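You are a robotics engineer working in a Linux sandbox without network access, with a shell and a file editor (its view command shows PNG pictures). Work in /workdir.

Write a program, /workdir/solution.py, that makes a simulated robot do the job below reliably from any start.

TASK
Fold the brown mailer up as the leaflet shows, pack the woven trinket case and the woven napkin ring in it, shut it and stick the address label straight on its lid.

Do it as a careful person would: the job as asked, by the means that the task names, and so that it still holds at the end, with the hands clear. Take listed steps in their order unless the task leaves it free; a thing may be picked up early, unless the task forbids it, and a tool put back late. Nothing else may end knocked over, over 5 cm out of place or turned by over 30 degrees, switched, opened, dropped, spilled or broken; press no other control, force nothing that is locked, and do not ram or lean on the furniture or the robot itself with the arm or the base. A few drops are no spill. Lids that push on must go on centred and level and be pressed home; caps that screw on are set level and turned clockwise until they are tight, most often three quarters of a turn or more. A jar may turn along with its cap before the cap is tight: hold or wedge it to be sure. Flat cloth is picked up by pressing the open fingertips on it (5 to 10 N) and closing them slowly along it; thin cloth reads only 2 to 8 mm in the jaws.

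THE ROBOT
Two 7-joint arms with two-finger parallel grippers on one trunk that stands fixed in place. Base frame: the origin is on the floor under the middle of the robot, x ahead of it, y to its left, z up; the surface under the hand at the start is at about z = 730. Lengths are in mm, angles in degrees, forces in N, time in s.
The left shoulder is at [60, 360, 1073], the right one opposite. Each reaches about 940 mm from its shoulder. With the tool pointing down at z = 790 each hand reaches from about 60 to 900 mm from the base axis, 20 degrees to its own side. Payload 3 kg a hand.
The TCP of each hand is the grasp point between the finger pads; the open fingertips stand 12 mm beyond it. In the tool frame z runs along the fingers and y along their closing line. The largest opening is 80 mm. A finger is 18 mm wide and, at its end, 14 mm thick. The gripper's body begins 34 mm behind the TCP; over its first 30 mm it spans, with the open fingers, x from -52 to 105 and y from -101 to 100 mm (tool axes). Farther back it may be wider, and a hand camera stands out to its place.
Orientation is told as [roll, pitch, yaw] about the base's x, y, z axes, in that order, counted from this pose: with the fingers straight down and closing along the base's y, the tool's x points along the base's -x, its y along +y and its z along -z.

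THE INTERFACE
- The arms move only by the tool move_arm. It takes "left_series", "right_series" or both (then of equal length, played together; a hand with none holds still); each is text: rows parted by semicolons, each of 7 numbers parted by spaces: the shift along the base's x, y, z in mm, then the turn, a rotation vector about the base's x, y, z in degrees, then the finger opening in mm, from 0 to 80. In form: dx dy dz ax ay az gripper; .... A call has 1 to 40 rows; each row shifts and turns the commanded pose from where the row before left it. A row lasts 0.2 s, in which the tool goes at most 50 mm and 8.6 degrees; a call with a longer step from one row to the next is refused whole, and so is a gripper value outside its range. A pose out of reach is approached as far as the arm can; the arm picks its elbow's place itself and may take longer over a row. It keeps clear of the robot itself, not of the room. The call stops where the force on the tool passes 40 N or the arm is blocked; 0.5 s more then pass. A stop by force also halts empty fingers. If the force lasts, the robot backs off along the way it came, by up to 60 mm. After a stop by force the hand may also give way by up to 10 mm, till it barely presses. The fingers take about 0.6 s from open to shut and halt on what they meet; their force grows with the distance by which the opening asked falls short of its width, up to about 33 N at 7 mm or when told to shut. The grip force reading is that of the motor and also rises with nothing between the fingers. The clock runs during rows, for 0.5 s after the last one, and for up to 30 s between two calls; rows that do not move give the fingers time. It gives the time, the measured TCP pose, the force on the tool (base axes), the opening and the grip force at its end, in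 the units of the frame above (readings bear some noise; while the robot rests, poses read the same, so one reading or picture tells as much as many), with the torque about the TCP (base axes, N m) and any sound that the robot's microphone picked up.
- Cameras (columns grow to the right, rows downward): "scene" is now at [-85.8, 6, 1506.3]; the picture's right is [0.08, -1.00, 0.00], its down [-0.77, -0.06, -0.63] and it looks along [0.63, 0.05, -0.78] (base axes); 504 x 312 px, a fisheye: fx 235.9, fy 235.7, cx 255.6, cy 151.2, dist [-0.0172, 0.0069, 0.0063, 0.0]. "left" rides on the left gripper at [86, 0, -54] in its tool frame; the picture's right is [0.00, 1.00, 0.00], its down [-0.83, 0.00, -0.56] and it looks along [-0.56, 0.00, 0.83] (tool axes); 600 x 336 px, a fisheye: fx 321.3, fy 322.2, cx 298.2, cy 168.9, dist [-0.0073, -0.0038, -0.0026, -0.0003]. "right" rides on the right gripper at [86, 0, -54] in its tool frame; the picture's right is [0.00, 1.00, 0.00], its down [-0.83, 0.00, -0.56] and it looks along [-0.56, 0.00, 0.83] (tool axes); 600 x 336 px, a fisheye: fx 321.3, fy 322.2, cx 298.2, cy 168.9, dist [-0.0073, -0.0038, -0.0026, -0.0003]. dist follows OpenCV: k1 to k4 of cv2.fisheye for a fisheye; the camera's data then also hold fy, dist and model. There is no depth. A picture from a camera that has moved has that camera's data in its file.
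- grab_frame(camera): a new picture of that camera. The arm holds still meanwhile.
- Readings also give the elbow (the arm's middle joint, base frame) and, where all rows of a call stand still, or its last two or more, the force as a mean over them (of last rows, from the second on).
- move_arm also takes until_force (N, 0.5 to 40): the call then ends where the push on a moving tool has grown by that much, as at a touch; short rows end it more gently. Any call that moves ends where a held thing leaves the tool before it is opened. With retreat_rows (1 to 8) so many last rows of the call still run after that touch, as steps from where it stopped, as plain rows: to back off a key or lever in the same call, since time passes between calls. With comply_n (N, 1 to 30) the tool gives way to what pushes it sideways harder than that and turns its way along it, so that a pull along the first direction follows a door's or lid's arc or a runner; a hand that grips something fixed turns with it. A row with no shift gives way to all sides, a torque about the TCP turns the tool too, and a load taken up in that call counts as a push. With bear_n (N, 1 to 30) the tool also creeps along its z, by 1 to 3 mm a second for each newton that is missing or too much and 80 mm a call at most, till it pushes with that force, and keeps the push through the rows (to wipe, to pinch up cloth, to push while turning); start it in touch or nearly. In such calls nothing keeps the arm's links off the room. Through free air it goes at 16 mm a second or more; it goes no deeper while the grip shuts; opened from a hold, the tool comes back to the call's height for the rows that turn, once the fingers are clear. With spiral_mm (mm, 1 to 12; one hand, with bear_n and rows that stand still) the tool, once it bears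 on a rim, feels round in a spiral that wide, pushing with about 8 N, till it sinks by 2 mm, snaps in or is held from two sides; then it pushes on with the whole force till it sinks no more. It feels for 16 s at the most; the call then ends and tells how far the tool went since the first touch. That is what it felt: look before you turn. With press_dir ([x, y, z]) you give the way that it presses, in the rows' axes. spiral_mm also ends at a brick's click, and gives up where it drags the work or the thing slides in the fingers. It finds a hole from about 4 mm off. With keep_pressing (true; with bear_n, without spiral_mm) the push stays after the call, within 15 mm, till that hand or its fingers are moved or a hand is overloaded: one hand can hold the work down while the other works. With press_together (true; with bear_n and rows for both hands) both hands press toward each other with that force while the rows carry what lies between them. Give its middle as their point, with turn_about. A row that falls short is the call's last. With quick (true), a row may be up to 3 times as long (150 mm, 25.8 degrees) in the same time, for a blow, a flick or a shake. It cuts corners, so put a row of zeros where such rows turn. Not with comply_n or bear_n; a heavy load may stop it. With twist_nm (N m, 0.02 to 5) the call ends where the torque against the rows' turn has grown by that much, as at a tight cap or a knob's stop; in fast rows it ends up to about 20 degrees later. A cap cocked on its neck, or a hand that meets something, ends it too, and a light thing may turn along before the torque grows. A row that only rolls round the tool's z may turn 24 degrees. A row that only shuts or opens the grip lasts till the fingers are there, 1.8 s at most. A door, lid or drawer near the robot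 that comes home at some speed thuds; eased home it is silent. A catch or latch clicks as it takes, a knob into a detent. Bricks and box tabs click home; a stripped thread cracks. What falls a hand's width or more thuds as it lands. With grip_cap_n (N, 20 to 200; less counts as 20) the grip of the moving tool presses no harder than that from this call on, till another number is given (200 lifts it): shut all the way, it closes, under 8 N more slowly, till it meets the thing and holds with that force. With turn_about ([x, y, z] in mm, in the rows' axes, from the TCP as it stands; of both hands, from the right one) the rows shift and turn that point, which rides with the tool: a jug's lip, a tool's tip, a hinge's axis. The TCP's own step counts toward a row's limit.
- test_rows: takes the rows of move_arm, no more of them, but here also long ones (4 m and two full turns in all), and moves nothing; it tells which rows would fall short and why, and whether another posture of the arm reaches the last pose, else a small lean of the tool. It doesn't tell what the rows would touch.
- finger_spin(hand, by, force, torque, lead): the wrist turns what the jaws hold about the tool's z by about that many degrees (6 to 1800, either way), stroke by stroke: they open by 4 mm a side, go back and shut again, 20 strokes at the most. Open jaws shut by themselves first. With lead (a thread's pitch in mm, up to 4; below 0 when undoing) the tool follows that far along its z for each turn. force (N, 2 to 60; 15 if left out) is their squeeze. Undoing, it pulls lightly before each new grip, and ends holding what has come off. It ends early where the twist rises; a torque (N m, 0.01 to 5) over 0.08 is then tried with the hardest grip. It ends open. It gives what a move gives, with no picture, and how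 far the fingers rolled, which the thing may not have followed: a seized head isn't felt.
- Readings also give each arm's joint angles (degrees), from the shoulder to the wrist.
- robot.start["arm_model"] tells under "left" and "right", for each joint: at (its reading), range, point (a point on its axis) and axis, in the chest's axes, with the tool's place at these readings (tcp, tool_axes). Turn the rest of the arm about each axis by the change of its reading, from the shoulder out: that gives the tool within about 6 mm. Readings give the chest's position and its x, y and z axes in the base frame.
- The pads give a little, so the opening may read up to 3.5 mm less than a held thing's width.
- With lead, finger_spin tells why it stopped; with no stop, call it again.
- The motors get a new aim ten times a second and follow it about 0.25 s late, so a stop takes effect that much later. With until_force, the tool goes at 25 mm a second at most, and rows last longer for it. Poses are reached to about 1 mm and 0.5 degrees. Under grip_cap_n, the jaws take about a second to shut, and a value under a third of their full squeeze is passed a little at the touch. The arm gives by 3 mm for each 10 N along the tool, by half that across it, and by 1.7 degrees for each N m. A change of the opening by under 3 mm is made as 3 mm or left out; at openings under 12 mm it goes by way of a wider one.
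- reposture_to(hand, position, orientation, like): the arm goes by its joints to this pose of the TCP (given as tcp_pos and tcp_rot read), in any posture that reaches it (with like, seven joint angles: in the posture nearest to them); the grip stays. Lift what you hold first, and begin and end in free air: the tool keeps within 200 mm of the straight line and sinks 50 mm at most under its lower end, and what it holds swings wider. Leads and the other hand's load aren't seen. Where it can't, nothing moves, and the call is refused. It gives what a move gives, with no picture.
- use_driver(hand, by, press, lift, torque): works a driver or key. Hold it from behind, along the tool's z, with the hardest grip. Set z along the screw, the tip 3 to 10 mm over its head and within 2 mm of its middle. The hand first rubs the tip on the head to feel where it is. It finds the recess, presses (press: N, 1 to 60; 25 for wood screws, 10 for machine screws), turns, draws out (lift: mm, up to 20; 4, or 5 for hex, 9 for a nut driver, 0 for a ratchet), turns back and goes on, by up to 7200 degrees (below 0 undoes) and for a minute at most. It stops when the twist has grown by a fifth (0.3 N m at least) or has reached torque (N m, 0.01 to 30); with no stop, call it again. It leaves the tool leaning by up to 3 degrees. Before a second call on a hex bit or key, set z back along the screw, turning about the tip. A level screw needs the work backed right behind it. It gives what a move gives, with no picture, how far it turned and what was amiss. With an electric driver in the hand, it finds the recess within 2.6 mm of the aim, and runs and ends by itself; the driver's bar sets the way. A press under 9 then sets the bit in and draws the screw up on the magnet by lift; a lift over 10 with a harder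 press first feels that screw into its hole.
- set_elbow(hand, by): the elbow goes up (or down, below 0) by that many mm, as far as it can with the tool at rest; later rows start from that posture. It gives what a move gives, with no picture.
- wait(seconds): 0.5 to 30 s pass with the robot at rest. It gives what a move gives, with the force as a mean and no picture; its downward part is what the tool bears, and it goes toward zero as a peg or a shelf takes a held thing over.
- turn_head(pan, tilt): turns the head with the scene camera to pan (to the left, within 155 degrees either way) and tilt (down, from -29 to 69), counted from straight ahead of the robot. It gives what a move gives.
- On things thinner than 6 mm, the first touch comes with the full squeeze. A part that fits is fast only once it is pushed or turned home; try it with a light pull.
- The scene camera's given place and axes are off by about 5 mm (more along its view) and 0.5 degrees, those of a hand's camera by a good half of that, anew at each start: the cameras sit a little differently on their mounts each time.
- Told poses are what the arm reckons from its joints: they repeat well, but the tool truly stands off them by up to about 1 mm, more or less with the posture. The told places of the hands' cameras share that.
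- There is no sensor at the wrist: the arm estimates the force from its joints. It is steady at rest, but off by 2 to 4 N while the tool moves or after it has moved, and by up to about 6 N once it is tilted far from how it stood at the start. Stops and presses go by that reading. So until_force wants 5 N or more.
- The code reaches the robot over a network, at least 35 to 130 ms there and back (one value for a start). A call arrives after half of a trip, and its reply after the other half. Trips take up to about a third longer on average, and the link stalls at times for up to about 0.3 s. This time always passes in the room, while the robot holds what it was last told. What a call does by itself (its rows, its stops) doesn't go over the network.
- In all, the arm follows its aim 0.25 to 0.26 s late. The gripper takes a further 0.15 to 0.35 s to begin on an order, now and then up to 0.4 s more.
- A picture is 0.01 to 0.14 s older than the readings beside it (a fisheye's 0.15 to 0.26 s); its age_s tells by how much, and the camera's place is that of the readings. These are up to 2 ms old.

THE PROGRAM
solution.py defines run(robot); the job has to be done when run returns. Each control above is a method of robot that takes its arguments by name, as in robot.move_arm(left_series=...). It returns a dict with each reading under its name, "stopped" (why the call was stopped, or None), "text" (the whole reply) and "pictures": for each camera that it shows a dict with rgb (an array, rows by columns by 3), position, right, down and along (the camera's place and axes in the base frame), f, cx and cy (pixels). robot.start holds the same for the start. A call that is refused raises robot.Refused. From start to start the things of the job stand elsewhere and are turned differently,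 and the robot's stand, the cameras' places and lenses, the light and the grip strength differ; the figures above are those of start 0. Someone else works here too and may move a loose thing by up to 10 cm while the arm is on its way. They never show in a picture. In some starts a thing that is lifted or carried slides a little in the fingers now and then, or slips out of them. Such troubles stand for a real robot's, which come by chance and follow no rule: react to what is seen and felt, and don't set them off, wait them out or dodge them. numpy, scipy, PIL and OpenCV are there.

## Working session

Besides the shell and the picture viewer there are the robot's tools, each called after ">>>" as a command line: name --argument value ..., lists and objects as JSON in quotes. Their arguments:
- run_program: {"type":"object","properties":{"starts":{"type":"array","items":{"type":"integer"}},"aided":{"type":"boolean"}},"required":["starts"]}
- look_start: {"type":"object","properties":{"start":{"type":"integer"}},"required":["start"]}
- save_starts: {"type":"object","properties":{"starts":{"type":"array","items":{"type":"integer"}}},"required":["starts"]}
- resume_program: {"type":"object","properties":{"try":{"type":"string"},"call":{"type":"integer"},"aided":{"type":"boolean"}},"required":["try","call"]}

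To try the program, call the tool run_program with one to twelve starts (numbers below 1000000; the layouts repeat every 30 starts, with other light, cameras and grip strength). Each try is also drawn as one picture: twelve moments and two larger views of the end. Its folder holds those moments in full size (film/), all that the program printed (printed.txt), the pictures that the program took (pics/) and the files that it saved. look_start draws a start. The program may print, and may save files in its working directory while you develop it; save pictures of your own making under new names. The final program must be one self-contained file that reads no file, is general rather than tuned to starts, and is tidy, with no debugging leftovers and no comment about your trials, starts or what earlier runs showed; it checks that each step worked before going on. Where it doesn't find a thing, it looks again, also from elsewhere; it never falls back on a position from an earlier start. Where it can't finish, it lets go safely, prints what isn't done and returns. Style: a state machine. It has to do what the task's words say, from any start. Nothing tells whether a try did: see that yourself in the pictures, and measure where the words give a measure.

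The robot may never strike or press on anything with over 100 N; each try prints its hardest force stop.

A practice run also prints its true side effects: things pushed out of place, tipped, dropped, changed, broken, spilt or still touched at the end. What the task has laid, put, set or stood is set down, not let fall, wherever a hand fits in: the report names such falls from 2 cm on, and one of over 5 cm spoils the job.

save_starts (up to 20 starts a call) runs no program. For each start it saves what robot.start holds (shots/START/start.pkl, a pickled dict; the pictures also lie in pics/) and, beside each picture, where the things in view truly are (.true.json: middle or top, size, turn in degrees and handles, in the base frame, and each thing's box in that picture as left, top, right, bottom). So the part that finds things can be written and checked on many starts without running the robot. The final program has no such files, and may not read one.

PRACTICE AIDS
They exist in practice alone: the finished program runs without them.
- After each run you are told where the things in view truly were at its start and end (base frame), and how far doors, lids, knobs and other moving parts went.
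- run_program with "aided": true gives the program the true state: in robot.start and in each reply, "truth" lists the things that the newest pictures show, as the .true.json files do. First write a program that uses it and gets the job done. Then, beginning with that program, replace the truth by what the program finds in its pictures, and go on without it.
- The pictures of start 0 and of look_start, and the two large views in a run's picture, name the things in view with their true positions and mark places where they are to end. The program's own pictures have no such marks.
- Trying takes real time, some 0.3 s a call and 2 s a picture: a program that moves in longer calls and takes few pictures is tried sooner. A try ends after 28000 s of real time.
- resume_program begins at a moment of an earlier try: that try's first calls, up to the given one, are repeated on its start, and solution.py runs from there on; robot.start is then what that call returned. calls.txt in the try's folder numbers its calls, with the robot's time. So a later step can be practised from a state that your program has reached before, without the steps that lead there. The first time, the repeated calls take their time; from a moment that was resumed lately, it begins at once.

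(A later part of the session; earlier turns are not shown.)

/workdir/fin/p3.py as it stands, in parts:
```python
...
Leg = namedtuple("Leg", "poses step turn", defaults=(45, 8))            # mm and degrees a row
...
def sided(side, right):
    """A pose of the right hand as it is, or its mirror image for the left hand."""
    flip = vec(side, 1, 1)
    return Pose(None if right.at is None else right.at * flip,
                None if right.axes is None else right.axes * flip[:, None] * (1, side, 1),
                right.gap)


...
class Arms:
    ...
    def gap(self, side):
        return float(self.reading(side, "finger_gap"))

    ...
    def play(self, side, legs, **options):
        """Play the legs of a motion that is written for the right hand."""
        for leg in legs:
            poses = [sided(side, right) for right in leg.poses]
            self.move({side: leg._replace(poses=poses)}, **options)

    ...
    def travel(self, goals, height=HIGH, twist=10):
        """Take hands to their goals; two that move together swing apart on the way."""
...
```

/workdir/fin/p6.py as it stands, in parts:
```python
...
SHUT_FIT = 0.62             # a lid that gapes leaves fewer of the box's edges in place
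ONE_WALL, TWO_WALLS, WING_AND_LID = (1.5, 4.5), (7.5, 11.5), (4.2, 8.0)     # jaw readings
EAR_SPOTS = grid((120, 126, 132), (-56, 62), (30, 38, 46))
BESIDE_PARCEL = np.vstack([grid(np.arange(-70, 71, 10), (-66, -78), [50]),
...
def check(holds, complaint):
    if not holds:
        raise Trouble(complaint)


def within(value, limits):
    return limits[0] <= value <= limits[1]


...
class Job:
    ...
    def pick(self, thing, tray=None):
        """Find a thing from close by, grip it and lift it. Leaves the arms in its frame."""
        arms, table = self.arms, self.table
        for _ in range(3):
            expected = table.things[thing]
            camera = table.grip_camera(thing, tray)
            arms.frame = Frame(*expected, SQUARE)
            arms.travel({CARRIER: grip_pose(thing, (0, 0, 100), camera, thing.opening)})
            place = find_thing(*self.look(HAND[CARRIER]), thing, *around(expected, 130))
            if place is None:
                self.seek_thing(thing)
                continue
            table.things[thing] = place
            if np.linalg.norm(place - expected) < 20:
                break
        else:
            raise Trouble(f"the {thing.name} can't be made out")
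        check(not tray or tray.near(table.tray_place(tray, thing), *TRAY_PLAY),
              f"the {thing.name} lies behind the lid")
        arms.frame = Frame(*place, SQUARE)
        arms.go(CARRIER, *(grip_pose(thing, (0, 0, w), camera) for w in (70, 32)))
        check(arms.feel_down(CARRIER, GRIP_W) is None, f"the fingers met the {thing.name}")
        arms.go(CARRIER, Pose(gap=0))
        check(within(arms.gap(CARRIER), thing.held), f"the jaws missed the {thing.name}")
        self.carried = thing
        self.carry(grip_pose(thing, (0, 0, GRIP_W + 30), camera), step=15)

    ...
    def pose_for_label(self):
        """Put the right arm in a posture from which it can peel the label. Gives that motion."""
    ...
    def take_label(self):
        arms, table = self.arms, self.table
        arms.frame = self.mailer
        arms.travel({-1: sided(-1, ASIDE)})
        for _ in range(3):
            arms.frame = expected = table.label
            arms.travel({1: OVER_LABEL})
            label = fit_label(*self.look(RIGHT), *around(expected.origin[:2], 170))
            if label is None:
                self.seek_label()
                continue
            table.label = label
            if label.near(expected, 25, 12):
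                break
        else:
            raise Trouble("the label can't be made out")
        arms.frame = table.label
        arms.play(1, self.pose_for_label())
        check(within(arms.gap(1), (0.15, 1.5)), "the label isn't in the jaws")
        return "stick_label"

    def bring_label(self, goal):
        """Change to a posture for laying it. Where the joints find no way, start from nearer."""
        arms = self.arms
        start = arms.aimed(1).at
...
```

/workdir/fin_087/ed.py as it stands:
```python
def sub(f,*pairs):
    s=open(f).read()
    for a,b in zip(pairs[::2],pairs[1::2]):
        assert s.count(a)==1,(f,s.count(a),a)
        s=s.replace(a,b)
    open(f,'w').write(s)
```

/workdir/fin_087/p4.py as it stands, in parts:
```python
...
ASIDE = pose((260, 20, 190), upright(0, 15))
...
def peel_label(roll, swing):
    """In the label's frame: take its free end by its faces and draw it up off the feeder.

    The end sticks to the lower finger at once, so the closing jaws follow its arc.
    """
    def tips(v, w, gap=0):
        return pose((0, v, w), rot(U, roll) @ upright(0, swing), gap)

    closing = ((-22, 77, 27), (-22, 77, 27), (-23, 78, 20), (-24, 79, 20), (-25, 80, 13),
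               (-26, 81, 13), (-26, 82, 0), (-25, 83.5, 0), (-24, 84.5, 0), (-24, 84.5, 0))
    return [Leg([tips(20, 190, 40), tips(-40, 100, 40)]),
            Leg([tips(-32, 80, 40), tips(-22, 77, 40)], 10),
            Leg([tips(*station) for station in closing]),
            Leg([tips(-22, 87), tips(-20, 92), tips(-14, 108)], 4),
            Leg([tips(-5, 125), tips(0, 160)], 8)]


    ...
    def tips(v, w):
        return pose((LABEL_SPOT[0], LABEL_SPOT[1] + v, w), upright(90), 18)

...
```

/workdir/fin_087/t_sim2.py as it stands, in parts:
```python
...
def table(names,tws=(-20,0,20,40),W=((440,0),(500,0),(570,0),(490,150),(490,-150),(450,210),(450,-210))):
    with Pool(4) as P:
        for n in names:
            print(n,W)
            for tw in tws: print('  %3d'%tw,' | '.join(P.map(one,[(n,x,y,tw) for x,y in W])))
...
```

```bash
cd /workdir/fin; cat > /tmp/e1.py <<'E'
from ed import sub
sub('p4.py',
'''               (-26, 81, 13), (-26, 82, 0), (-25, 83.5, 0), (-24, 84.5, 0), (-24, 84.5, 0))
''','''               (-25.5, 81, 13), (-24.5, 82, 0), (-23.5, 83.5, 0), *[(-22.5, 84.5, 0)] * 2)
''',
'''            Leg([tips(-22, 87), tips(-20, 92), tips(-14, 108)], 4),
''','''            Leg([tips(-21, 87), tips(-19, 92), tips(-14, 108)], 4),
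''')
sub('p6.py',
'''        arms.frame = table.label
        arms.play(1, self.pose_for_label())
        check(within(arms.gap(1), (0.15, 1.5)), "the label isn't in the jaws")
''','''        arms.frame = table.label
        *coming, closing, peeling, lifting = self.pose_for_label()
        arms.play(1, coming)
        with contextlib.suppress(Trouble):      # the label may go taut as the jaws shut
            arms.play(1, [closing])
        arms.play(1, [peeling, lifting])
        check(within(arms.gap(1), ONE_LABEL), "the label isn't in the jaws")
''',
'''        arms, table = self.arms, self.table
        arms.frame = self.mailer
        arms.travel({-1: sided(-1, ASIDE)})
''','''        arms, table = self.arms, self.table
        if within(arms.gap(1), ONE_LABEL):
            return "stick_label"
        arms.frame = self.mailer
        arms.travel({-1: sided(-1, ASIDE)})
''',
'''ONE_WALL, TWO_WALLS, WING_AND_LID = (1.5, 4.5), (7.5, 11.5), (4.2, 8.0)     # jaw readings
''','''ONE_WALL, TWO_WALLS = (1.5, 4.5), (7.5, 11.5)       # what the shut jaws read
WING_AND_LID, ONE_LABEL = (4.2, 8.0), (0.15, 1.5)
''')
E
PYTHONPATH=. python3 /tmp/e1.py; ./mk "" 0; grep -h "g0\.[0-9] " /workdir/runs/087_start44/log.txt | cut -c1-90 | head -40
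```

```text
43 t66 bring_to_ l[-78,519,150] g0.0 F[1,0,0] r[234,433,154] g0.0 F[-1,0,2] |   J[[3,16,28
44 t67 untwist l[-79,518,150] g0.0 F[0,0,1] |   J[[21,14,11,130,-4,37,-55]]
48 t70 bring_to_ l[-80,519,9] g0.0 F[2,0,2] r[234,431,13] g0.0 F[1,0,4] |   J[[23,34,7,126
49 t71 skim l[-78.6,518.3,2.4] g0.0 F[0,0,1] r[232.3,430.1,6.1] g0.0 F[1,1,6] |   J[[24,35
50 t72 skim l[-76.7,514.3,1.0] g0.0 F[1,0,1] r[228.4,428.7,4.9] g0.0 F[2,2,1] |   J[[24,35
51 t73 skim l[-72.6,507.0,1.1] g0.0 F[0,0,0] r[220.1,424.0,4.8] g0.0 F[2,-1,3] |   J[[25,3
52 t75 skim l[-95.7,488.7,1.4] g0.0 F[1,2,1] r[200.1,426.8,5.0] g0.0 F[2,1,1] | mailer[392
53 t77 skim l[-119.9,472.8,1.3] g0.0 F[1,0,1] r[177.6,428.0,5.3] g0.0 F[0,-1,2] | mailer[3
54 t79 skim l[-143.3,455.8,1.2] g0.0 F[1,-1,0] r[154.7,430.0,4.9] g0.0 F[4,-1,3] | mailer[
55 t81 skim l[-166.6,438.3,1.0] g0.0 F[1,0,2] r[131.7,430.7,5.1] g0.0 F[1,0,3] | mailer[36
56 t82 skim l[-178.0,430.6,1.1] g0.0 F[2,0,0] r[119.5,431.9,4.6] g0.0 F[4,0,5] | mailer[36
57 t84 bring_to_ l[-187,438,150] g0.0 F[0,0,-1] r[128,440,154] g0.0 F[0,-2,0] |   J[[8,-3,
61 t87 raise_wal l[-219,2,150] g79.8 F[1,1,2] r[201,87,151] g0.0 F[0,0,3] |   J[[7,-20,17,
62 t89 raise_wal l[-68,-70,90] g79.8 F[2,-1,2] r[37,93,97] g0.0 F[0,-1,7] |   J[[-1,2,49,1
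67 t94 raise_wal l[-67.5,-75.1,0.5] g79.8 F[2,0,3] r[37,93,15] g0.0 F[1,2,7] |   J[[19,24,
68 t95 raise_wal r[36,94,8] g0.0 F[0,2,8] |  !! touch  J[[12,38,23,122,21,32,-149]]
69 t96 bear r[36.2,93.4,6.7] g0.0 F[5,2,17] |   J[[13,38,23,122,21,32,-148]]
74 t107 let_up r[35,107,21] g0.0 F[1,1,3] | mailer[419,31,784,-90,87] lid=1  J[[12,37,22,1
75 t110 raise_wal r[259,19,191] g0.0 F[0,0,3] |   J[[-2,-24,23,166,40,38,-102]]
92 t148 fold_ears r[165,19,32] g0.0 F[-1,-1,4] | RbackEar=58  J[[64,36,-20,124,47,14,-6]]
93 t150 fold_ears r[105,18,27] g0.0 F[1,1,4] | RbackEar=93  J[[69,42,-22,116,43,17,3]]
94 t152 fold_ears r[73,39,27] g0.0 F[1,-1,3] | back=61 RbackEar=147  J[[70,46,-25,108,42,2
95 t159 fold_ears r[73,39,27] g0.0 F[1,0,3] |   J[[70,46,-25,108,42,22,6]]
96 t161 fold_ears r[159,0,70] g0.0 F[-1,1,2] | RbackEar=86  J[[70,30,-25,128,42,15,0]]
124 t208 fold_ears l[-165,20,33] g0.0 F[1,-1,1] | LbackEar=59  J[[14,23,-4,143,65,8,-62]]
125 t210 fold_ears l[-105,18,27] g0.0 F[-1,-1,1] | LbackEar=94  J[[20,25,-1,142,65,5,-56]]
126 t212 fold_ears l[-74,39,27] g0.0 F[0,0,1] | back=61 LbackEar=149  J[[26,27,-4,138,59,7
127 t218 fold_ears l[-74,39,27] g0.0 F[0,0,1] |   J[[26,27,-4,138,59,7,-46]]
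128 t221 fold_ears l[-160,0,70] g0.0 F[1,0,0] | LbackEar=87  J[[18,14,-6,150,55,9,-53]]
146 t253 wedge_und l[-257,-15,86] g0.0 F[-1,1,-1] |   J[[-6,13,-8,144,44,39,-143]]
147 t255 wedge_und l[-237,-15,8] g0.0 F[-2,0,-1] r[68,-55,30] g2.7 F[0,-1,6] | mailer[494,
148 t256 wedge_und l[-211,-15,8] g0.0 F[-2,0,0] |   J[[-3,25,-2,141,60,30,-152]]
150 t262 fold_side l[-108,-15,92] g0.0 F[-3,1,0] | Louter=84  J[[6,10,2,148,55,30,-132]]
151 t264 fold_side l[-228,-15,116] g0.0 F[0,0,0] | Linner=1 Ltop=1  J[[-3,7,-8,146,42,40,-
193 t330 wedge_und r[258,-16,87] g0.0 F[-1,2,4] |   J[[-4,21,35,141,48,14,-107]]
194 t331 wedge_und l[-68,-51,31] g2.7 F[0,0,6] r[238,-15,8] g0.0 F[2,1,7] | mailer[496,169
195 t333 wedge_und r[212,-15,8] g0.0 F[3,1,4] |   J[[4,38,33,132,48,3,-109]]
197 t339 fold_side r[109,-15,93] g0.0 F[3,2,7] | Router=82  J[[23,28,23,127,38,13,-85]]
198 t340 fold_side r[228,-15,116] g0.0 F[-1,2,5] | Rinner=1 Rtop=1  J[[8,16,27,139,48,18,-
351 t601 take_labe r[0,-24,85] g0.4 F[0,1,4] | label[463,-329,814,-73,0]  J[[-104,70,55,15
```

>>> run_program --starts '[56,57,58,60,61,69,34,40]' --aided true

```text
start 56: the program ran to its end; ended at 684 s after 415 calls; force stops 0; side effects: none; picture: runs/088_start56/film.png
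truly, at the start (base frame, mm): brown mailer middle [478.0, -142.0, 731.0], turned -76.0 degrees; woven trinket case middle [703.0, 146.0, 741.0], turned 69.0 degrees; brown mailer inside top [482.0, -141.0, 733.0], turned -76.0 degrees; woven napkin ring middle [410.0, 136.0, 740.0], turned 62.0 degrees; address label middle [521.0, -448.0, 805.0], turned -103.0 degrees; label feeder middle [563.0, -458.0, 767.0], turned -103.0 degrees; brown mailer right inner wall middle [521.0, -322.0, 731.0], turned to -0.0 degrees (shut 90.0, open 0.0); brown mailer right wall top middle [514.0, -292.0, 731.0], turned to -0.0 degrees (shut 90.0, open 0.0); brown mailer right outer wall middle [506.0, -261.0, 731.0], turned to -0.0 degrees (shut 90.0, open 0.0); brown mailer right front ear middle [428.0, -270.0, 731.0], turned to -0.0 degrees (shut 90.0, open 0.0); brown mailer left inner wall middle [434.0, 37.0, 731.0], turned to -0.0 degrees (shut 90.0, open 0.0); brown mailer left wall top middle [442.0, 7.0, 731.0], turned to -0.0 degrees (shut 90.0, open 0.0); brown mailer left outer wall middle [449.0, -24.0, 731.0], turned to -0.0 degrees (shut 90.0, open 0.0); brown mailer left front ear middle [375.0, -52.0, 731.0], turned to -0.0 degrees (shut 90.0, open 0.0); brown mailer right back ear middle [580.0, -233.0, 731.0], turned to 0.0 degrees (shut 90.0, open 0.0); brown mailer left back ear middle [528.0, -15.0, 731.0], turned to 0.0 degrees (shut 90.0, open 0.0)
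truly, at the end (base frame, mm): address label middle [496.0, 27.0, 788.0], turned -92.0 degrees; label feeder middle [562.0, -458.0, 767.0], turned -104.0 degrees; brown mailer left wall top middle [498.0, 146.0, 789.0], turned to 86.2 degrees (shut 90.0, open 0.0); brown mailer left outer wall middle [498.0, 150.0, 760.0], turned to 89.5 degrees (shut 90.0, open 0.0); brown mailer left inner wall middle [498.0, 143.0, 761.0], turned to 93.0 degrees (shut 90.0, open 0.0); leaflet middle [865.0, -241.0, 863.0], turned -96.0 degrees; brown mailer lid middle [494.0, 56.0, 786.0], turned to 91.5 degrees (shut 90.0, open 0.0)
truly, parts that move: brown mailer right inner wall turns from 90 (shut) to 0 (open) degrees: -0 at the start, -0 to 110.1 on the way, 87.9 at the end; brown mailer right wall top turns from 90 (shut) to 0 (open) degrees: -0 at the start, -0 to 98 on the way, 91.4 at the end; brown mailer right outer wall turns from 90 (shut) to 0 (open) degrees: -0 at the start, -0 to 90.5 on the way, 89.5 at the end; brown mailer right front ear turns from 90 (shut) to 0 (open) degrees: -0 at the start, -0 to 155.9 on the way, 89.4 at the end; brown mailer left inner wall turns from 90 (shut) to 0 (open) degrees: -0 at the start, -0 to 119.3 on the way, 93 at the end; brown mailer left wall top turns from 90 (shut) to 0 (open) degrees: -0 at the start, -0 to 87.1 on the way, 86.2 at the end; brown mailer left outer wall turns from 90 (shut) to 0 (open) degrees: -0 at the start, -2.2 to 90.6 on the way, 89.5 at the end; brown mailer left front ear turns from 90 (shut) to 0 (open) degrees: -0 at the start, -0 to 157.8 on the way, 89.4 at the end

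start 57: the program ran to its end; ended at 720 s after 427 calls; force stops 0; side effects: none; picture: runs/088_start57/film.png
truly, at the start (base frame, mm): brown mailer middle [528.0, 65.0, 731.0], turned 165.0 degrees; woven trinket case middle [644.0, 331.0, 741.0], turned -32.0 degrees; brown mailer inside top [527.0, 61.0, 733.0], turned 165.0 degrees; woven napkin ring middle [396.0, 272.0, 740.0], turned 135.0 degrees; address label middle [625.0, -268.0, 805.0], turned -60.0 degrees; label feeder middle [663.0, -247.0, 767.0], turned -60.0 degrees; brown mailer left lid wing middle [587.0, -115.0, 731.0], turned to 0.0 degrees (shut 90.0, open 0.0); brown mailer front wall middle [548.0, 142.0, 731.0], turned to 0.0 degrees (shut 90.0, open 0.0); brown mailer right front ear middle [439.0, 170.0, 731.0], turned to -0.0 degrees (shut 90.0, open 0.0); brown mailer left back ear middle [616.0, -40.0, 731.0], turned to 0.0 degrees (shut 90.0, open 0.0); brown mailer tuck flap middle [468.0, -160.0, 731.0], turned to -0.0 degrees (shut 90.0, open 0.0); brown mailer left front ear middle [656.0, 112.0, 731.0], turned to -0.0 degrees (shut 90.0, open 0.0); brown mailer lid middle [487.0, -88.0, 731.0], turned to -0.0 degrees (shut 90.0, open 0.0); brown mailer back wall middle [507.0, -12.0, 731.0], turned to -0.0 degrees (shut 90.0, open 0.0); brown mailer left inner wall middle [707.0, 18.0, 731.0], turned to -0.0 degrees (shut 90.0, open 0.0); brown mailer left wall top middle [677.0, 26.0, 731.0], turned to -0.0 degrees (shut 90.0, open 0.0)
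truly, at the end (base frame, mm): address label middle [518.0, 132.0, 788.0], turned -90.0 degrees; brown mailer left wall top middle [513.0, 250.0, 789.0], turned to 84.8 degrees (shut 90.0, open 0.0); brown mailer left outer wall middle [513.0, 254.0, 760.0], turned to 89.5 degrees (shut 90.0, open 0.0); brown mailer left lid wing middle [514.0, 242.0, 766.0], turned to 91.3 degrees (shut 90.0, open 0.0); brown mailer left inner wall middle [513.0, 246.0, 761.0], turned to 94.4 degrees (shut 90.0, open 0.0); label feeder middle [663.0, -247.0, 767.0], turned -60.0 degrees; brown mailer lid middle [513.0, 160.0, 786.0], turned to 91.5 degrees (shut 90.0, open 0.0); brown mailer back wall middle [564.0, 160.0, 760.0], turned to 91.1 degrees (shut 90.0, open 0.0); brown mailer front wall middle [461.0, 160.0, 760.0], turned to 89.3 degrees (shut 90.0, open 0.0); brown mailer tuck flap middle [464.0, 160.0, 759.0], turned to 88.0 degrees (shut 90.0, open 0.0); brown mailer right wall top middle [513.0, 70.0, 788.0], turned to 91.1 degrees (shut 90.0, open 0.0); brown mailer right lid wing middle [514.0, 78.0, 766.0], turned to 89.0 degrees (shut 90.0, open 0.0); brown mailer right inner wall middle [513.0, 74.0, 761.0], turned to 88.2 degrees (shut 90.0, open 0.0)
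truly, parts that move: brown mailer left lid wing turns from 90 (shut) to 0 (open) degrees: 0 at the start, -1.3 to 172 on the way, 91.3 at the end; brown mailer front wall turns from 90 (shut) to 0 (open) degrees: 0 at the start, -0.6 to 90.1 on the way, 89.3 at the end; brown mailer right front ear turns from 90 (shut) to 0 (open) degrees: -0 at the start, -0 to 155.7 on the way, 89.4 at the end; brown mailer left back ear turns from 90 (shut) to 0 (open) degrees: 0 at the start, -1.7 to 149.5 on the way, 89.4 at the end; brown mailer tuck flap turns from 90 (shut) to 0 (open) degrees: -0 at the start, -0.3 to 124.8 on the way, 88 at the end; brown mailer left front ear turns from 90 (shut) to 0 (open) degrees: -0 at the start, -0 to 156.7 on the way, 89.4 at the end; brown mailer lid turns from 90 (shut) to 0 (open) degrees: -0 at the start, -1.9 to 91.5 on the way, 91.5 at the end; brown mailer back wall turns from 90 (shut) to 0 (open) degrees: -0 at the start, -0 to 138.7 on the way, 91.1 at the end

start 58: the program ran to its end; ended at 757 s after 435 calls; force stops 0; side effects: none; picture: runs/088_start58/film.png
truly, at the start (base frame, mm): brown mailer middle [454.0, -8.0, 731.0], turned -177.0 degrees; woven trinket case middle [560.0, 168.0, 741.0], turned 29.0 degrees; brown mailer inside top [454.0, -12.0, 733.0], turned -177.0 degrees; woven napkin ring middle [417.0, 141.0, 740.0], turned 134.0 degrees; address label middle [503.0, -355.0, 805.0], turned -90.0 degrees; label feeder middle [546.0, -355.0, 767.0], turned -90.0 degrees; brown mailer left lid wing middle [565.0, -161.0, 731.0], turned to 0.0 degrees (shut 90.0, open 0.0); brown mailer tuck flap middle [467.0, -241.0, 731.0], turned to -0.0 degrees (shut 90.0,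 open 0.0); leaflet middle [809.0, -70.0, 863.0], turned -90.0 degrees; brown mailer lid middle [463.0, -166.0, 731.0], turned to -0.0 degrees (shut 90.0, open 0.0); brown mailer left back ear middle [570.0, -81.0, 731.0], turned to 0.0 degrees (shut 90.0, open 0.0); brown mailer left front ear middle [562.0, 76.0, 731.0], turned to -0.0 degrees (shut 90.0, open 0.0); brown mailer front wall middle [450.0, 72.0, 731.0], turned to 0.0 degrees (shut 90.0, open 0.0); brown mailer back wall middle [458.0, -88.0, 731.0], turned to -0.0 degrees (shut 90.0, open 0.0); brown mailer left wall top middle [608.0, 0.0, 731.0], turned to -0.0 degrees (shut 90.0, open 0.0); brown mailer left outer wall middle [576.0, -2.0, 731.0], turned to -0.0 degrees (shut 90.0, open 0.0)
truly, at the end (base frame, mm): address label middle [505.0, 98.0, 788.0], turned -91.0 degrees; label feeder middle [546.0, -355.0, 767.0], turned -90.0 degrees; brown mailer left wall top middle [502.0, 212.0, 789.0], turned to 89.6 degrees (shut 90.0, open 0.0); brown mailer left outer wall middle [502.0, 215.0, 760.0], turned to 89.5 degrees (shut 90.0, open 0.0); brown mailer left inner wall middle [502.0, 208.0, 761.0], turned to 89.7 degrees (shut 90.0, open 0.0); brown mailer lid middle [501.0, 122.0, 786.0], turned to 91.5 degrees (shut 90.0, open 0.0); brown mailer back wall middle [552.0, 121.0, 760.0], turned to 91.1 degrees (shut 90.0, open 0.0); brown mailer front wall middle [449.0, 122.0, 760.0], turned to 89.3 degrees (shut 90.0, open 0.0); brown mailer tuck flap middle [452.0, 122.0, 759.0], turned to 88.0 degrees (shut 90.0, open 0.0)
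truly, parts that move: brown mailer left lid wing turns from 90 (shut) to 0 (open) degrees: 0 at the start, -0.3 to 172 on the way, 91.4 at the end; brown mailer tuck flap turns from 90 (shut) to 0 (open) degrees: -0 at the start, -0 to 124.7 on the way, 88 at the end; brown mailer lid turns from 90 (shut) to 0 (open) degrees: -0 at the start, -1.4 to 91.5 on the way, 91.5 at the end; brown mailer left back ear turns from 90 (shut) to 0 (open) degrees: 0 at the start, -1.4 to 146.7 on the way, 89.4 at the end; brown mailer left front ear turns from 90 (shut) to 0 (open) degrees: -0 at the start, -0 to 154.3 on the way, 89.4 at the end; brown mailer front wall turns from 90 (shut) to 0 (open) degrees: 0 at the start, 0 to 90 on the way, 89.3 at the end; brown mailer back wall turns from 90 (shut) to 0 (open) degrees: -0 at the start, -0.1 to 138.6 on the way, 91.1 at the end; brown mailer left wall top turns from 90 (shut) to 0 (open) degrees: -0 at the start, -0 to 91.7 on the way, 89.6 at the end

start 60: the program ran to its end; ended at 747 s after 443 calls; force stops 0; side effects: none; picture: runs/088_start60/film.png
truly, at the start (base frame, mm): brown mailer middle [410.0, -30.0, 731.0], turned -84.0 degrees; woven trinket case middle [421.0, 275.0, 741.0], turned -167.0 degrees; brown mailer inside top [414.0, -30.0, 733.0], turned -84.0 degrees; woven napkin ring middle [534.0, 216.0, 740.0], turned 26.0 degrees; address label middle [689.0, -242.0, 805.0], turned -92.0 degrees; label feeder middle [732.0, -243.0, 767.0], turned -92.0 degrees; brown mailer left lid wing middle [557.0, 88.0, 731.0], turned to 0.0 degrees (shut 90.0, open 0.0); brown mailer left back ear middle [476.0, 89.0, 731.0], turned to 0.0 degrees (shut 90.0, open 0.0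); brown mailer left inner wall middle [391.0, 153.0, 731.0], turned to -0.0 degrees (shut 90.0, open 0.0); brown mailer left wall top middle [394.0, 123.0, 731.0], turned to -0.0 degrees (shut 90.0, open 0.0); brown mailer left outer wall middle [397.0, 91.0, 731.0], turned to -0.0 degrees (shut 90.0, open 0.0); brown mailer right lid wing middle [578.0, -116.0, 731.0], turned to 0.0 degrees (shut 90.0, open 0.0); brown mailer right back ear middle [499.0, -134.0, 731.0], turned to 0.0 degrees (shut 90.0, open 0.0); brown mailer lid middle [567.0, -14.0, 731.0], turned to -0.0 degrees (shut 90.0, open 0.0); brown mailer back wall middle [489.0, -22.0, 731.0], turned to -0.0 degrees (shut 90.0, open 0.0); brown mailer left front ear middle [320.0, 73.0, 731.0], turned to -0.0 degrees (shut 90.0, open 0.0)
truly, at the end (base frame, mm): address label middle [476.0, -17.0, 788.0], turned -96.0 degrees; label feeder middle [732.0, -243.0, 767.0], turned -92.0 degrees; brown mailer left wall top middle [480.0, 100.0, 788.0], turned to 90.9 degrees (shut 90.0, open 0.0); brown mailer left outer wall middle [481.0, 103.0, 760.0], turned to 89.5 degrees (shut 90.0, open 0.0); brown mailer right wall top middle [462.0, -79.0, 788.0], turned to 91.6 degrees (shut 90.0, open 0.0); brown mailer left inner wall middle [480.0, 96.0, 761.0], turned to 88.4 degrees (shut 90.0, open 0.0); brown mailer right outer wall middle [462.0, -83.0, 760.0], turned to 89.5 degrees (shut 90.0, open 0.0)
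truly, parts that move: brown mailer left lid wing turns from 90 (shut) to 0 (open) degrees: 0 at the start, -0.8 to 172 on the way, 91.2 at the end; brown mailer left back ear turns from 90 (shut) to 0 (open) degrees: 0 at the start, -1.3 to 151.6 on the way, 89.4 at the end; brown mailer left inner wall turns from 90 (shut) to 0 (open) degrees: -0 at the start, -0 to 118.6 on the way, 88.4 at the end; brown mailer left wall top turns from 90 (shut) to 0 (open) degrees: -0 at the start, -0 to 92.1 on the way, 90.9 at the end; brown mailer left outer wall turns from 90 (shut) to 0 (open) degrees: -0 at the start, -2.2 to 90.6 on the way, 89.5 at the end; brown mailer right lid wing turns from 90 (shut) to 0 (open) degrees: 0 at the start, 0 to 172 on the way, 92.3 at the end; brown mailer right back ear turns from 90 (shut) to 0 (open) degrees: 0 at the start, 0 to 148 on the way, 89.4 at the end; brown mailer lid turns from 90 (shut) to 0 (open) degrees: -0 at the start, -1.4 to 91.5 on the way, 91.5 at the end

start 61: the program ran to its end; ended at 797 s after 484 calls; force stops 0; side effects: none; picture: runs/088_start61/film.png
truly, at the start (base frame, mm): brown mailer middle [610.0, 26.0, 731.0], turned 87.0 degrees; woven trinket case middle [454.0, 262.0, 741.0], turned -156.0 degrees; brown mailer inside top [606.0, 26.0, 733.0], turned 87.0 degrees; woven napkin ring middle [611.0, 315.0, 740.0], turned -141.0 degrees; address label middle [531.0, -378.0, 805.0], turned -63.0 degrees; brown mailer left inner wall middle [599.0, -158.0, 731.0], turned to -0.0 degrees (shut 90.0, open 0.0); brown mailer left wall top middle [601.0, -128.0, 731.0], turned to -0.0 degrees (shut 90.0, open 0.0); brown mailer left back ear middle [525.0, -82.0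, 731.0], turned to 0.0 degrees (shut 90.0, open 0.0); brown mailer left outer wall middle [603.0, -96.0, 731.0], turned to -0.0 degrees (shut 90.0, open 0.0); brown mailer left lid wing middle [445.0, -68.0, 731.0], turned to 0.0 degrees (shut 90.0, open 0.0); label feeder middle [569.0, -359.0, 767.0], turned -63.0 degrees; brown mailer left front ear middle [682.0, -90.0, 731.0], turned to -0.0 degrees (shut 90.0, open 0.0); brown mailer right inner wall middle [620.0, 211.0, 731.0], turned to -0.0 degrees (shut 90.0, open 0.0); brown mailer back wall middle [529.0, 30.0, 731.0], turned to -0.0 degrees (shut 90.0, open 0.0); brown mailer right back ear middle [537.0, 143.0, 731.0], turned to 0.0 degrees (shut 90.0, open 0.0); brown mailer right lid wing middle [456.0, 137.0, 731.0], turned to 0.0 degrees (shut 90.0, open 0.0)
truly, at the end (base frame, mm): address label middle [488.0, 69.0, 788.0], turned -89.0 degrees; label feeder middle [569.0, -359.0, 767.0], turned -63.0 degrees; brown mailer left wall top middle [484.0, 183.0, 789.0], turned to 89.0 degrees (shut 90.0, open 0.0); brown mailer left outer wall middle [483.0, 186.0, 760.0], turned to 89.5 degrees (shut 90.0, open 0.0); brown mailer left inner wall middle [484.0, 179.0, 761.0], turned to 90.3 degrees (shut 90.0, open 0.0); brown mailer left lid wing middle [485.0, 174.0, 766.0], turned to 91.4 degrees (shut 90.0, open 0.0); brown mailer lid middle [486.0, 92.0, 786.0], turned to 91.5 degrees (shut 90.0, open 0.0); brown mailer back wall middle [536.0, 93.0, 760.0], turned to 91.2 degrees (shut 90.0, open 0.0); brown mailer tuck flap middle [436.0, 92.0, 759.0], turned to 88.0 degrees (shut 90.0, open 0.0); brown mailer front wall middle [433.0, 92.0, 760.0], turned to 89.3 degrees (shut 90.0, open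 0.0)
truly, parts that move: brown mailer left inner wall turns from 90 (shut) to 0 (open) degrees: -0 at the start, -0 to 120.4 on the way, 90.3 at the end; brown mailer left wall top turns from 90 (shut) to 0 (open) degrees: -0 at the start, -0 to 90 on the way, 89 at the end; brown mailer left back ear turns from 90 (shut) to 0 (open) degrees: 0 at the start, -1.7 to 147.8 on the way, 89.4 at the end; brown mailer left outer wall turns from 90 (shut) to 0 (open) degrees: -0 at the start, -2.4 to 90.5 on the way, 89.5 at the end; brown mailer left lid wing turns from 90 (shut) to 0 (open) degrees: 0 at the start, -0.8 to 172 on the way, 91.4 at the end; brown mailer left front ear turns from 90 (shut) to 0 (open) degrees: -0 at the start, -0 to 153.3 on the way, 89.4 at the end; brown mailer right inner wall turns from 90 (shut) to 0 (open) degrees: -0 at the start, -0 to 109.7 on the way, 88.1 at the end; brown mailer back wall turns from 90 (shut) to 0 (open) degrees: -0 at the start, -0 to 138.8 on the way, 91.2 at the end

start 69: the program ran to its end; ended at 724 s after 405 calls; force stops 0; side effects: none; picture: runs/088_start69/film.png
truly, at the start (base frame, mm): brown mailer middle [486.0, 32.0, 731.0], turned -66.0 degrees; woven trinket case middle [586.0, 332.0, 741.0], turned 96.0 degrees; brown mailer inside top [490.0, 34.0, 733.0], turned -66.0 degrees; woven napkin ring middle [486.0, 348.0, 740.0], turned 73.0 degrees; address label middle [523.0, -302.0, 805.0], turned -75.0 degrees; label feeder middle [565.0, -291.0, 767.0], turned -75.0 degrees; brown mailer right inner wall middle [562.0, -136.0, 731.0], turned to -0.0 degrees (shut 90.0, open 0.0); brown mailer right wall top middle [549.0, -108.0, 731.0], turned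 to -0.0 degrees (shut 90.0, open 0.0); brown mailer right outer wall middle [536.0, -79.0, 731.0], turned to -0.0 degrees (shut 90.0, open 0.0); brown mailer right back ear middle [604.0, -38.0, 731.0], turned to 0.0 degrees (shut 90.0, open 0.0); brown mailer right front ear middle [461.0, -102.0, 731.0], turned to -0.0 degrees (shut 90.0, open 0.0); brown mailer right lid wing middle [673.0, 4.0, 731.0], turned to 0.0 degrees (shut 90.0, open 0.0); brown mailer left lid wing middle [589.0, 191.0, 731.0], turned to 0.0 degrees (shut 90.0, open 0.0); brown mailer left back ear middle [511.0, 167.0, 731.0], turned to 0.0 degrees (shut 90.0, open 0.0); brown mailer back wall middle [559.0, 65.0, 731.0], turned to -0.0 degrees (shut 90.0, open 0.0); brown mailer front wall middle [413.0, -1.0, 731.0], turned to 0.0 degrees (shut 90.0, open 0.0)
truly, at the end (base frame, mm): address label middle [506.0, 114.0, 788.0], turned -89.0 degrees; label feeder middle [565.0, -291.0, 767.0], turned -75.0 degrees; brown mailer left wall top middle [499.0, 230.0, 788.0], turned to 90.9 degrees (shut 90.0, open 0.0); brown mailer left outer wall middle [499.0, 233.0, 760.0], turned to 89.5 degrees (shut 90.0, open 0.0); brown mailer left lid wing middle [500.0, 221.0, 766.0], turned to 91.7 degrees (shut 90.0, open 0.0); brown mailer left inner wall middle [499.0, 226.0, 761.0], turned to 88.4 degrees (shut 90.0, open 0.0); brown mailer lid middle [500.0, 140.0, 786.0], turned to 91.5 degrees (shut 90.0, open 0.0); brown mailer front wall middle [448.0, 139.0, 760.0], turned to 89.3 degrees (shut 90.0, open 0.0); brown mailer tuck flap middle [451.0, 139.0, 759.0], turned to 88.0 degrees (shut 90.0, open 0.0)
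truly, parts that move: brown mailer right inner wall turns from 90 (shut) to 0 (open) degrees: -0 at the start, -0 to 109.8 on the way, 88.3 at the end; brown mailer right wall top turns from 90 (shut) to 0 (open) degrees: -0 at the start, -0 to 98.4 on the way, 90.9 at the end; brown mailer right outer wall turns from 90 (shut) to 0 (open) degrees: -0 at the start, -0 to 90.5 on the way, 89.5 at the end; brown mailer right back ear turns from 90 (shut) to 0 (open) degrees: 0 at the start, -0.4 to 146.9 on the way, 89.4 at the end; brown mailer right front ear turns from 90 (shut) to 0 (open) degrees: -0 at the start, -0 to 153.5 on the way, 89.4 at the end; brown mailer right lid wing turns from 90 (shut) to 0 (open) degrees: 0 at the start, -0.5 to 172 on the way, 93.9 at the end; brown mailer left lid wing turns from 90 (shut) to 0 (open) degrees: 0 at the start, -0.8 to 172 on the way, 91.7 at the end; brown mailer left back ear turns from 90 (shut) to 0 (open) degrees: 0 at the start, -1.5 to 148.8 on the way, 89.4 at the end

start 34: the program ran to its end; ended at 690 s after 399 calls; force stops 0; side effects: none; picture: runs/088_start34/film.png
truly, at the start (base frame, mm): brown mailer middle [397.0, -54.0, 731.0], turned -93.0 degrees; woven trinket case middle [322.0, 227.0, 741.0], turned 58.0 degrees; brown mailer inside top [401.0, -54.0, 733.0], turned -93.0 degrees; woven napkin ring middle [515.0, 232.0, 740.0], turned -118.0 degrees; address label middle [387.0, -434.0, 805.0], turned -101.0 degrees; leaflet middle [770.0, -206.0, 863.0], turned -91.0 degrees; brown mailer right lid wing middle [551.0, -164.0, 731.0], turned to 0.0 degrees (shut 90.0, open 0.0); brown mailer left inner wall middle [406.0, 131.0, 731.0], turned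 to -0.0 degrees (shut 90.0, open 0.0); brown mailer left lid wing middle [561.0, 41.0, 731.0], turned to 0.0 degrees (shut 90.0, open 0.0); brown mailer left back ear middle [481.0, 55.0, 731.0], turned to 0.0 degrees (shut 90.0, open 0.0); brown mailer right back ear middle [470.0, -170.0, 731.0], turned to 0.0 degrees (shut 90.0, open 0.0); brown mailer left wall top middle [404.0, 100.0, 731.0], turned to -0.0 degrees (shut 90.0, open 0.0); label feeder middle [429.0, -442.0, 767.0], turned -101.0 degrees; brown mailer tuck flap middle [630.0, -65.0, 731.0], turned to -0.0 degrees (shut 90.0, open 0.0); brown mailer left outer wall middle [403.0, 68.0, 731.0], turned to -0.0 degrees (shut 90.0, open 0.0); brown mailer lid middle [555.0, -61.0, 731.0], turned to -0.0 degrees (shut 90.0, open 0.0)
truly, at the end (base frame, mm): address label middle [509.0, 6.0, 788.0], turned -96.0 degrees; label feeder middle [429.0, -442.0, 767.0], turned -101.0 degrees; brown mailer left wall top middle [517.0, 120.0, 789.0], turned to 86.6 degrees (shut 90.0, open 0.0); leaflet middle [770.0, -206.0, 863.0], turned -91.0 degrees; brown mailer left outer wall middle [518.0, 123.0, 760.0], turned to 89.5 degrees (shut 90.0, open 0.0); brown mailer left inner wall middle [517.0, 116.0, 761.0], turned to 92.7 degrees (shut 90.0, open 0.0); brown mailer left lid wing middle [518.0, 111.0, 766.0], turned to 91.0 degrees (shut 90.0, open 0.0); brown mailer right wall top middle [499.0, -60.0, 788.0], turned to 92.6 degrees (shut 90.0, open 0.0)
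truly, parts that move: brown mailer right lid wing turns from 90 (shut) to 0 (open) degrees: 0 at the start, -0.2 to 172 on the way, 93.3 at the end; brown mailer left inner wall turns from 90 (shut) to 0 (open) degrees: -0 at the start, -0 to 121.7 on the way, 92.7 at the end; brown mailer left lid wing turns from 90 (shut) to 0 (open) degrees: 0 at the start, -0.5 to 172 on the way, 91 at the end; brown mailer left back ear turns from 90 (shut) to 0 (open) degrees: 0 at the start, -1.8 to 145 on the way, 89.4 at the end; brown mailer right back ear turns from 90 (shut) to 0 (open) degrees: 0 at the start, -0.2 to 145.9 on the way, 89.5 at the end; brown mailer left wall top turns from 90 (shut) to 0 (open) degrees: -0 at the start, -0 to 87.9 on the way, 86.6 at the end; brown mailer tuck flap turns from 90 (shut) to 0 (open) degrees: -0 at the start, -0 to 123 on the way, 88 at the end; brown mailer left outer wall turns from 90 (shut) to 0 (open) degrees: -0 at the start, -2.6 to 90.5 on the way, 89.5 at the end

start 40: the program ran to its end; ended at 695 s after 417 calls; force stops 5, the hardest at 47 N; side effects: none; picture: runs/088_start40/film.png
truly, at the start (base frame, mm): brown mailer middle [387.0, -66.0, 731.0], turned -103.0 degrees; woven trinket case middle [566.0, 305.0, 741.0], turned -110.0 degrees; brown mailer inside top [391.0, -67.0, 733.0], turned -103.0 degrees; woven napkin ring middle [426.0, 247.0, 740.0], turned -10.0 degrees; address label middle [467.0, -346.0, 805.0], turned -70.0 degrees; brown mailer left inner wall middle [430.0, 114.0, 731.0], turned to -0.0 degrees (shut 90.0, open 0.0); brown mailer left wall top middle [423.0, 84.0, 731.0], turned to -0.0 degrees (shut 90.0, open 0.0); label feeder middle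 [508.0, -331.0, 767.0], turned -70.0 degrees; brown mailer right lid wing middle [518.0, -203.0, 731.0], turned to 0.0 degrees (shut 90.0, open 0.0); brown mailer lid middle [541.0, -102.0, 731.0], turned to -0.0 degrees (shut 90.0, open 0.0); brown mailer left back ear middle [490.0, 25.0, 731.0], turned to 0.0 degrees (shut 90.0, open 0.0); brown mailer left outer wall middle [415.0, 53.0, 731.0], turned to -0.0 degrees (shut 90.0, open 0.0); brown mailer tuck flap middle [614.0, -120.0, 731.0], turned to -0.0 degrees (shut 90.0, open 0.0); brown mailer right back ear middle [438.0, -193.0, 731.0], turned to 0.0 degrees (shut 90.0, open 0.0); brown mailer back wall middle [465.0, -84.0, 731.0], turned to -0.0 degrees (shut 90.0, open 0.0); brown mailer left lid wing middle [565.0, -3.0, 731.0], turned to 0.0 degrees (shut 90.0, open 0.0)
truly, at the end (base frame, mm): brown mailer middle [450.0, 185.0, 731.0], turned -93.0 degrees; woven trinket case middle [444.0, 236.0, 744.0], turned -112.0 degrees; brown mailer inside top [454.0, 185.0, 733.0], turned -93.0 degrees; address label middle [467.0, -346.0, 805.0], turned -70.0 degrees; label feeder middle [508.0, -331.0, 767.0], turned -70.0 degrees; brown mailer left lid wing middle [454.0, 266.0, 809.0], turned to 92.4 degrees (shut 90.0, open 0.0); brown mailer left wall top middle [455.0, 275.0, 789.0], turned to 90.2 degrees (shut 90.0, open 0.0); brown mailer left outer wall middle [455.0, 278.0, 760.0], turned to 89.5 degrees (shut 90.0, open 0.0); brown mailer lid middle [464.0, 184.0, 823.0], turned to 44.3 degrees (shut 90.0, open 0.0); brown mailer tuck flap middle [408.0, 187.0, 843.0], turned to 80.8 degrees (shut 90.0, open 0.0); brown mailer back wall middle [500.0, 182.0, 760.0], turned to 91.3 degrees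 (shut 90.0, open 0.0); brown mailer front wall middle [398.0, 188.0, 760.0], turned to 89.7 degrees (shut 90.0, open 0.0); brown mailer right lid wing middle [444.0, 103.0, 809.0], turned to 88.6 degrees (shut 90.0, open 0.0); brown mailer right wall top middle [444.0, 95.0, 789.0], turned to 88.6 degrees (shut 90.0, open 0.0); brown mailer right outer wall middle [444.0, 91.0, 760.0], turned to 89.5 degrees (shut 90.0, open 0.0)
truly, parts that move: brown mailer left inner wall turns from 90 (shut) to 0 (open) degrees: -0 at the start, -0 to 120.2 on the way, 89.1 at the end; brown mailer left wall top turns from 90 (shut) to 0 (open) degrees: -0 at the start, -0 to 92 on the way, 90.2 at the end; brown mailer right lid wing turns from 90 (shut) to 0 (open) degrees: 0 at the start, -0.2 to 172 on the way, 88.6 at the end; brown mailer lid turns from 90 (shut) to 0 (open) degrees: -0 at the start, -1.5 to 74.4 on the way, 44.3 at the end; brown mailer left back ear turns from 90 (shut) to 0 (open) degrees: 0 at the start, -1.3 to 149.3 on the way, 89.5 at the end; brown mailer left outer wall turns from 90 (shut) to 0 (open) degrees: -0 at the start, -2.4 to 90.5 on the way, 89.5 at the end; brown mailer tuck flap turns from 90 (shut) to 0 (open) degrees: -0 at the start, -0 to 140.1 on the way, 80.8 at the end; brown mailer right back ear turns from 90 (shut) to 0 (open) degrees: 0 at the start, 0 to 147 on the way, 89.5 at the end
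```

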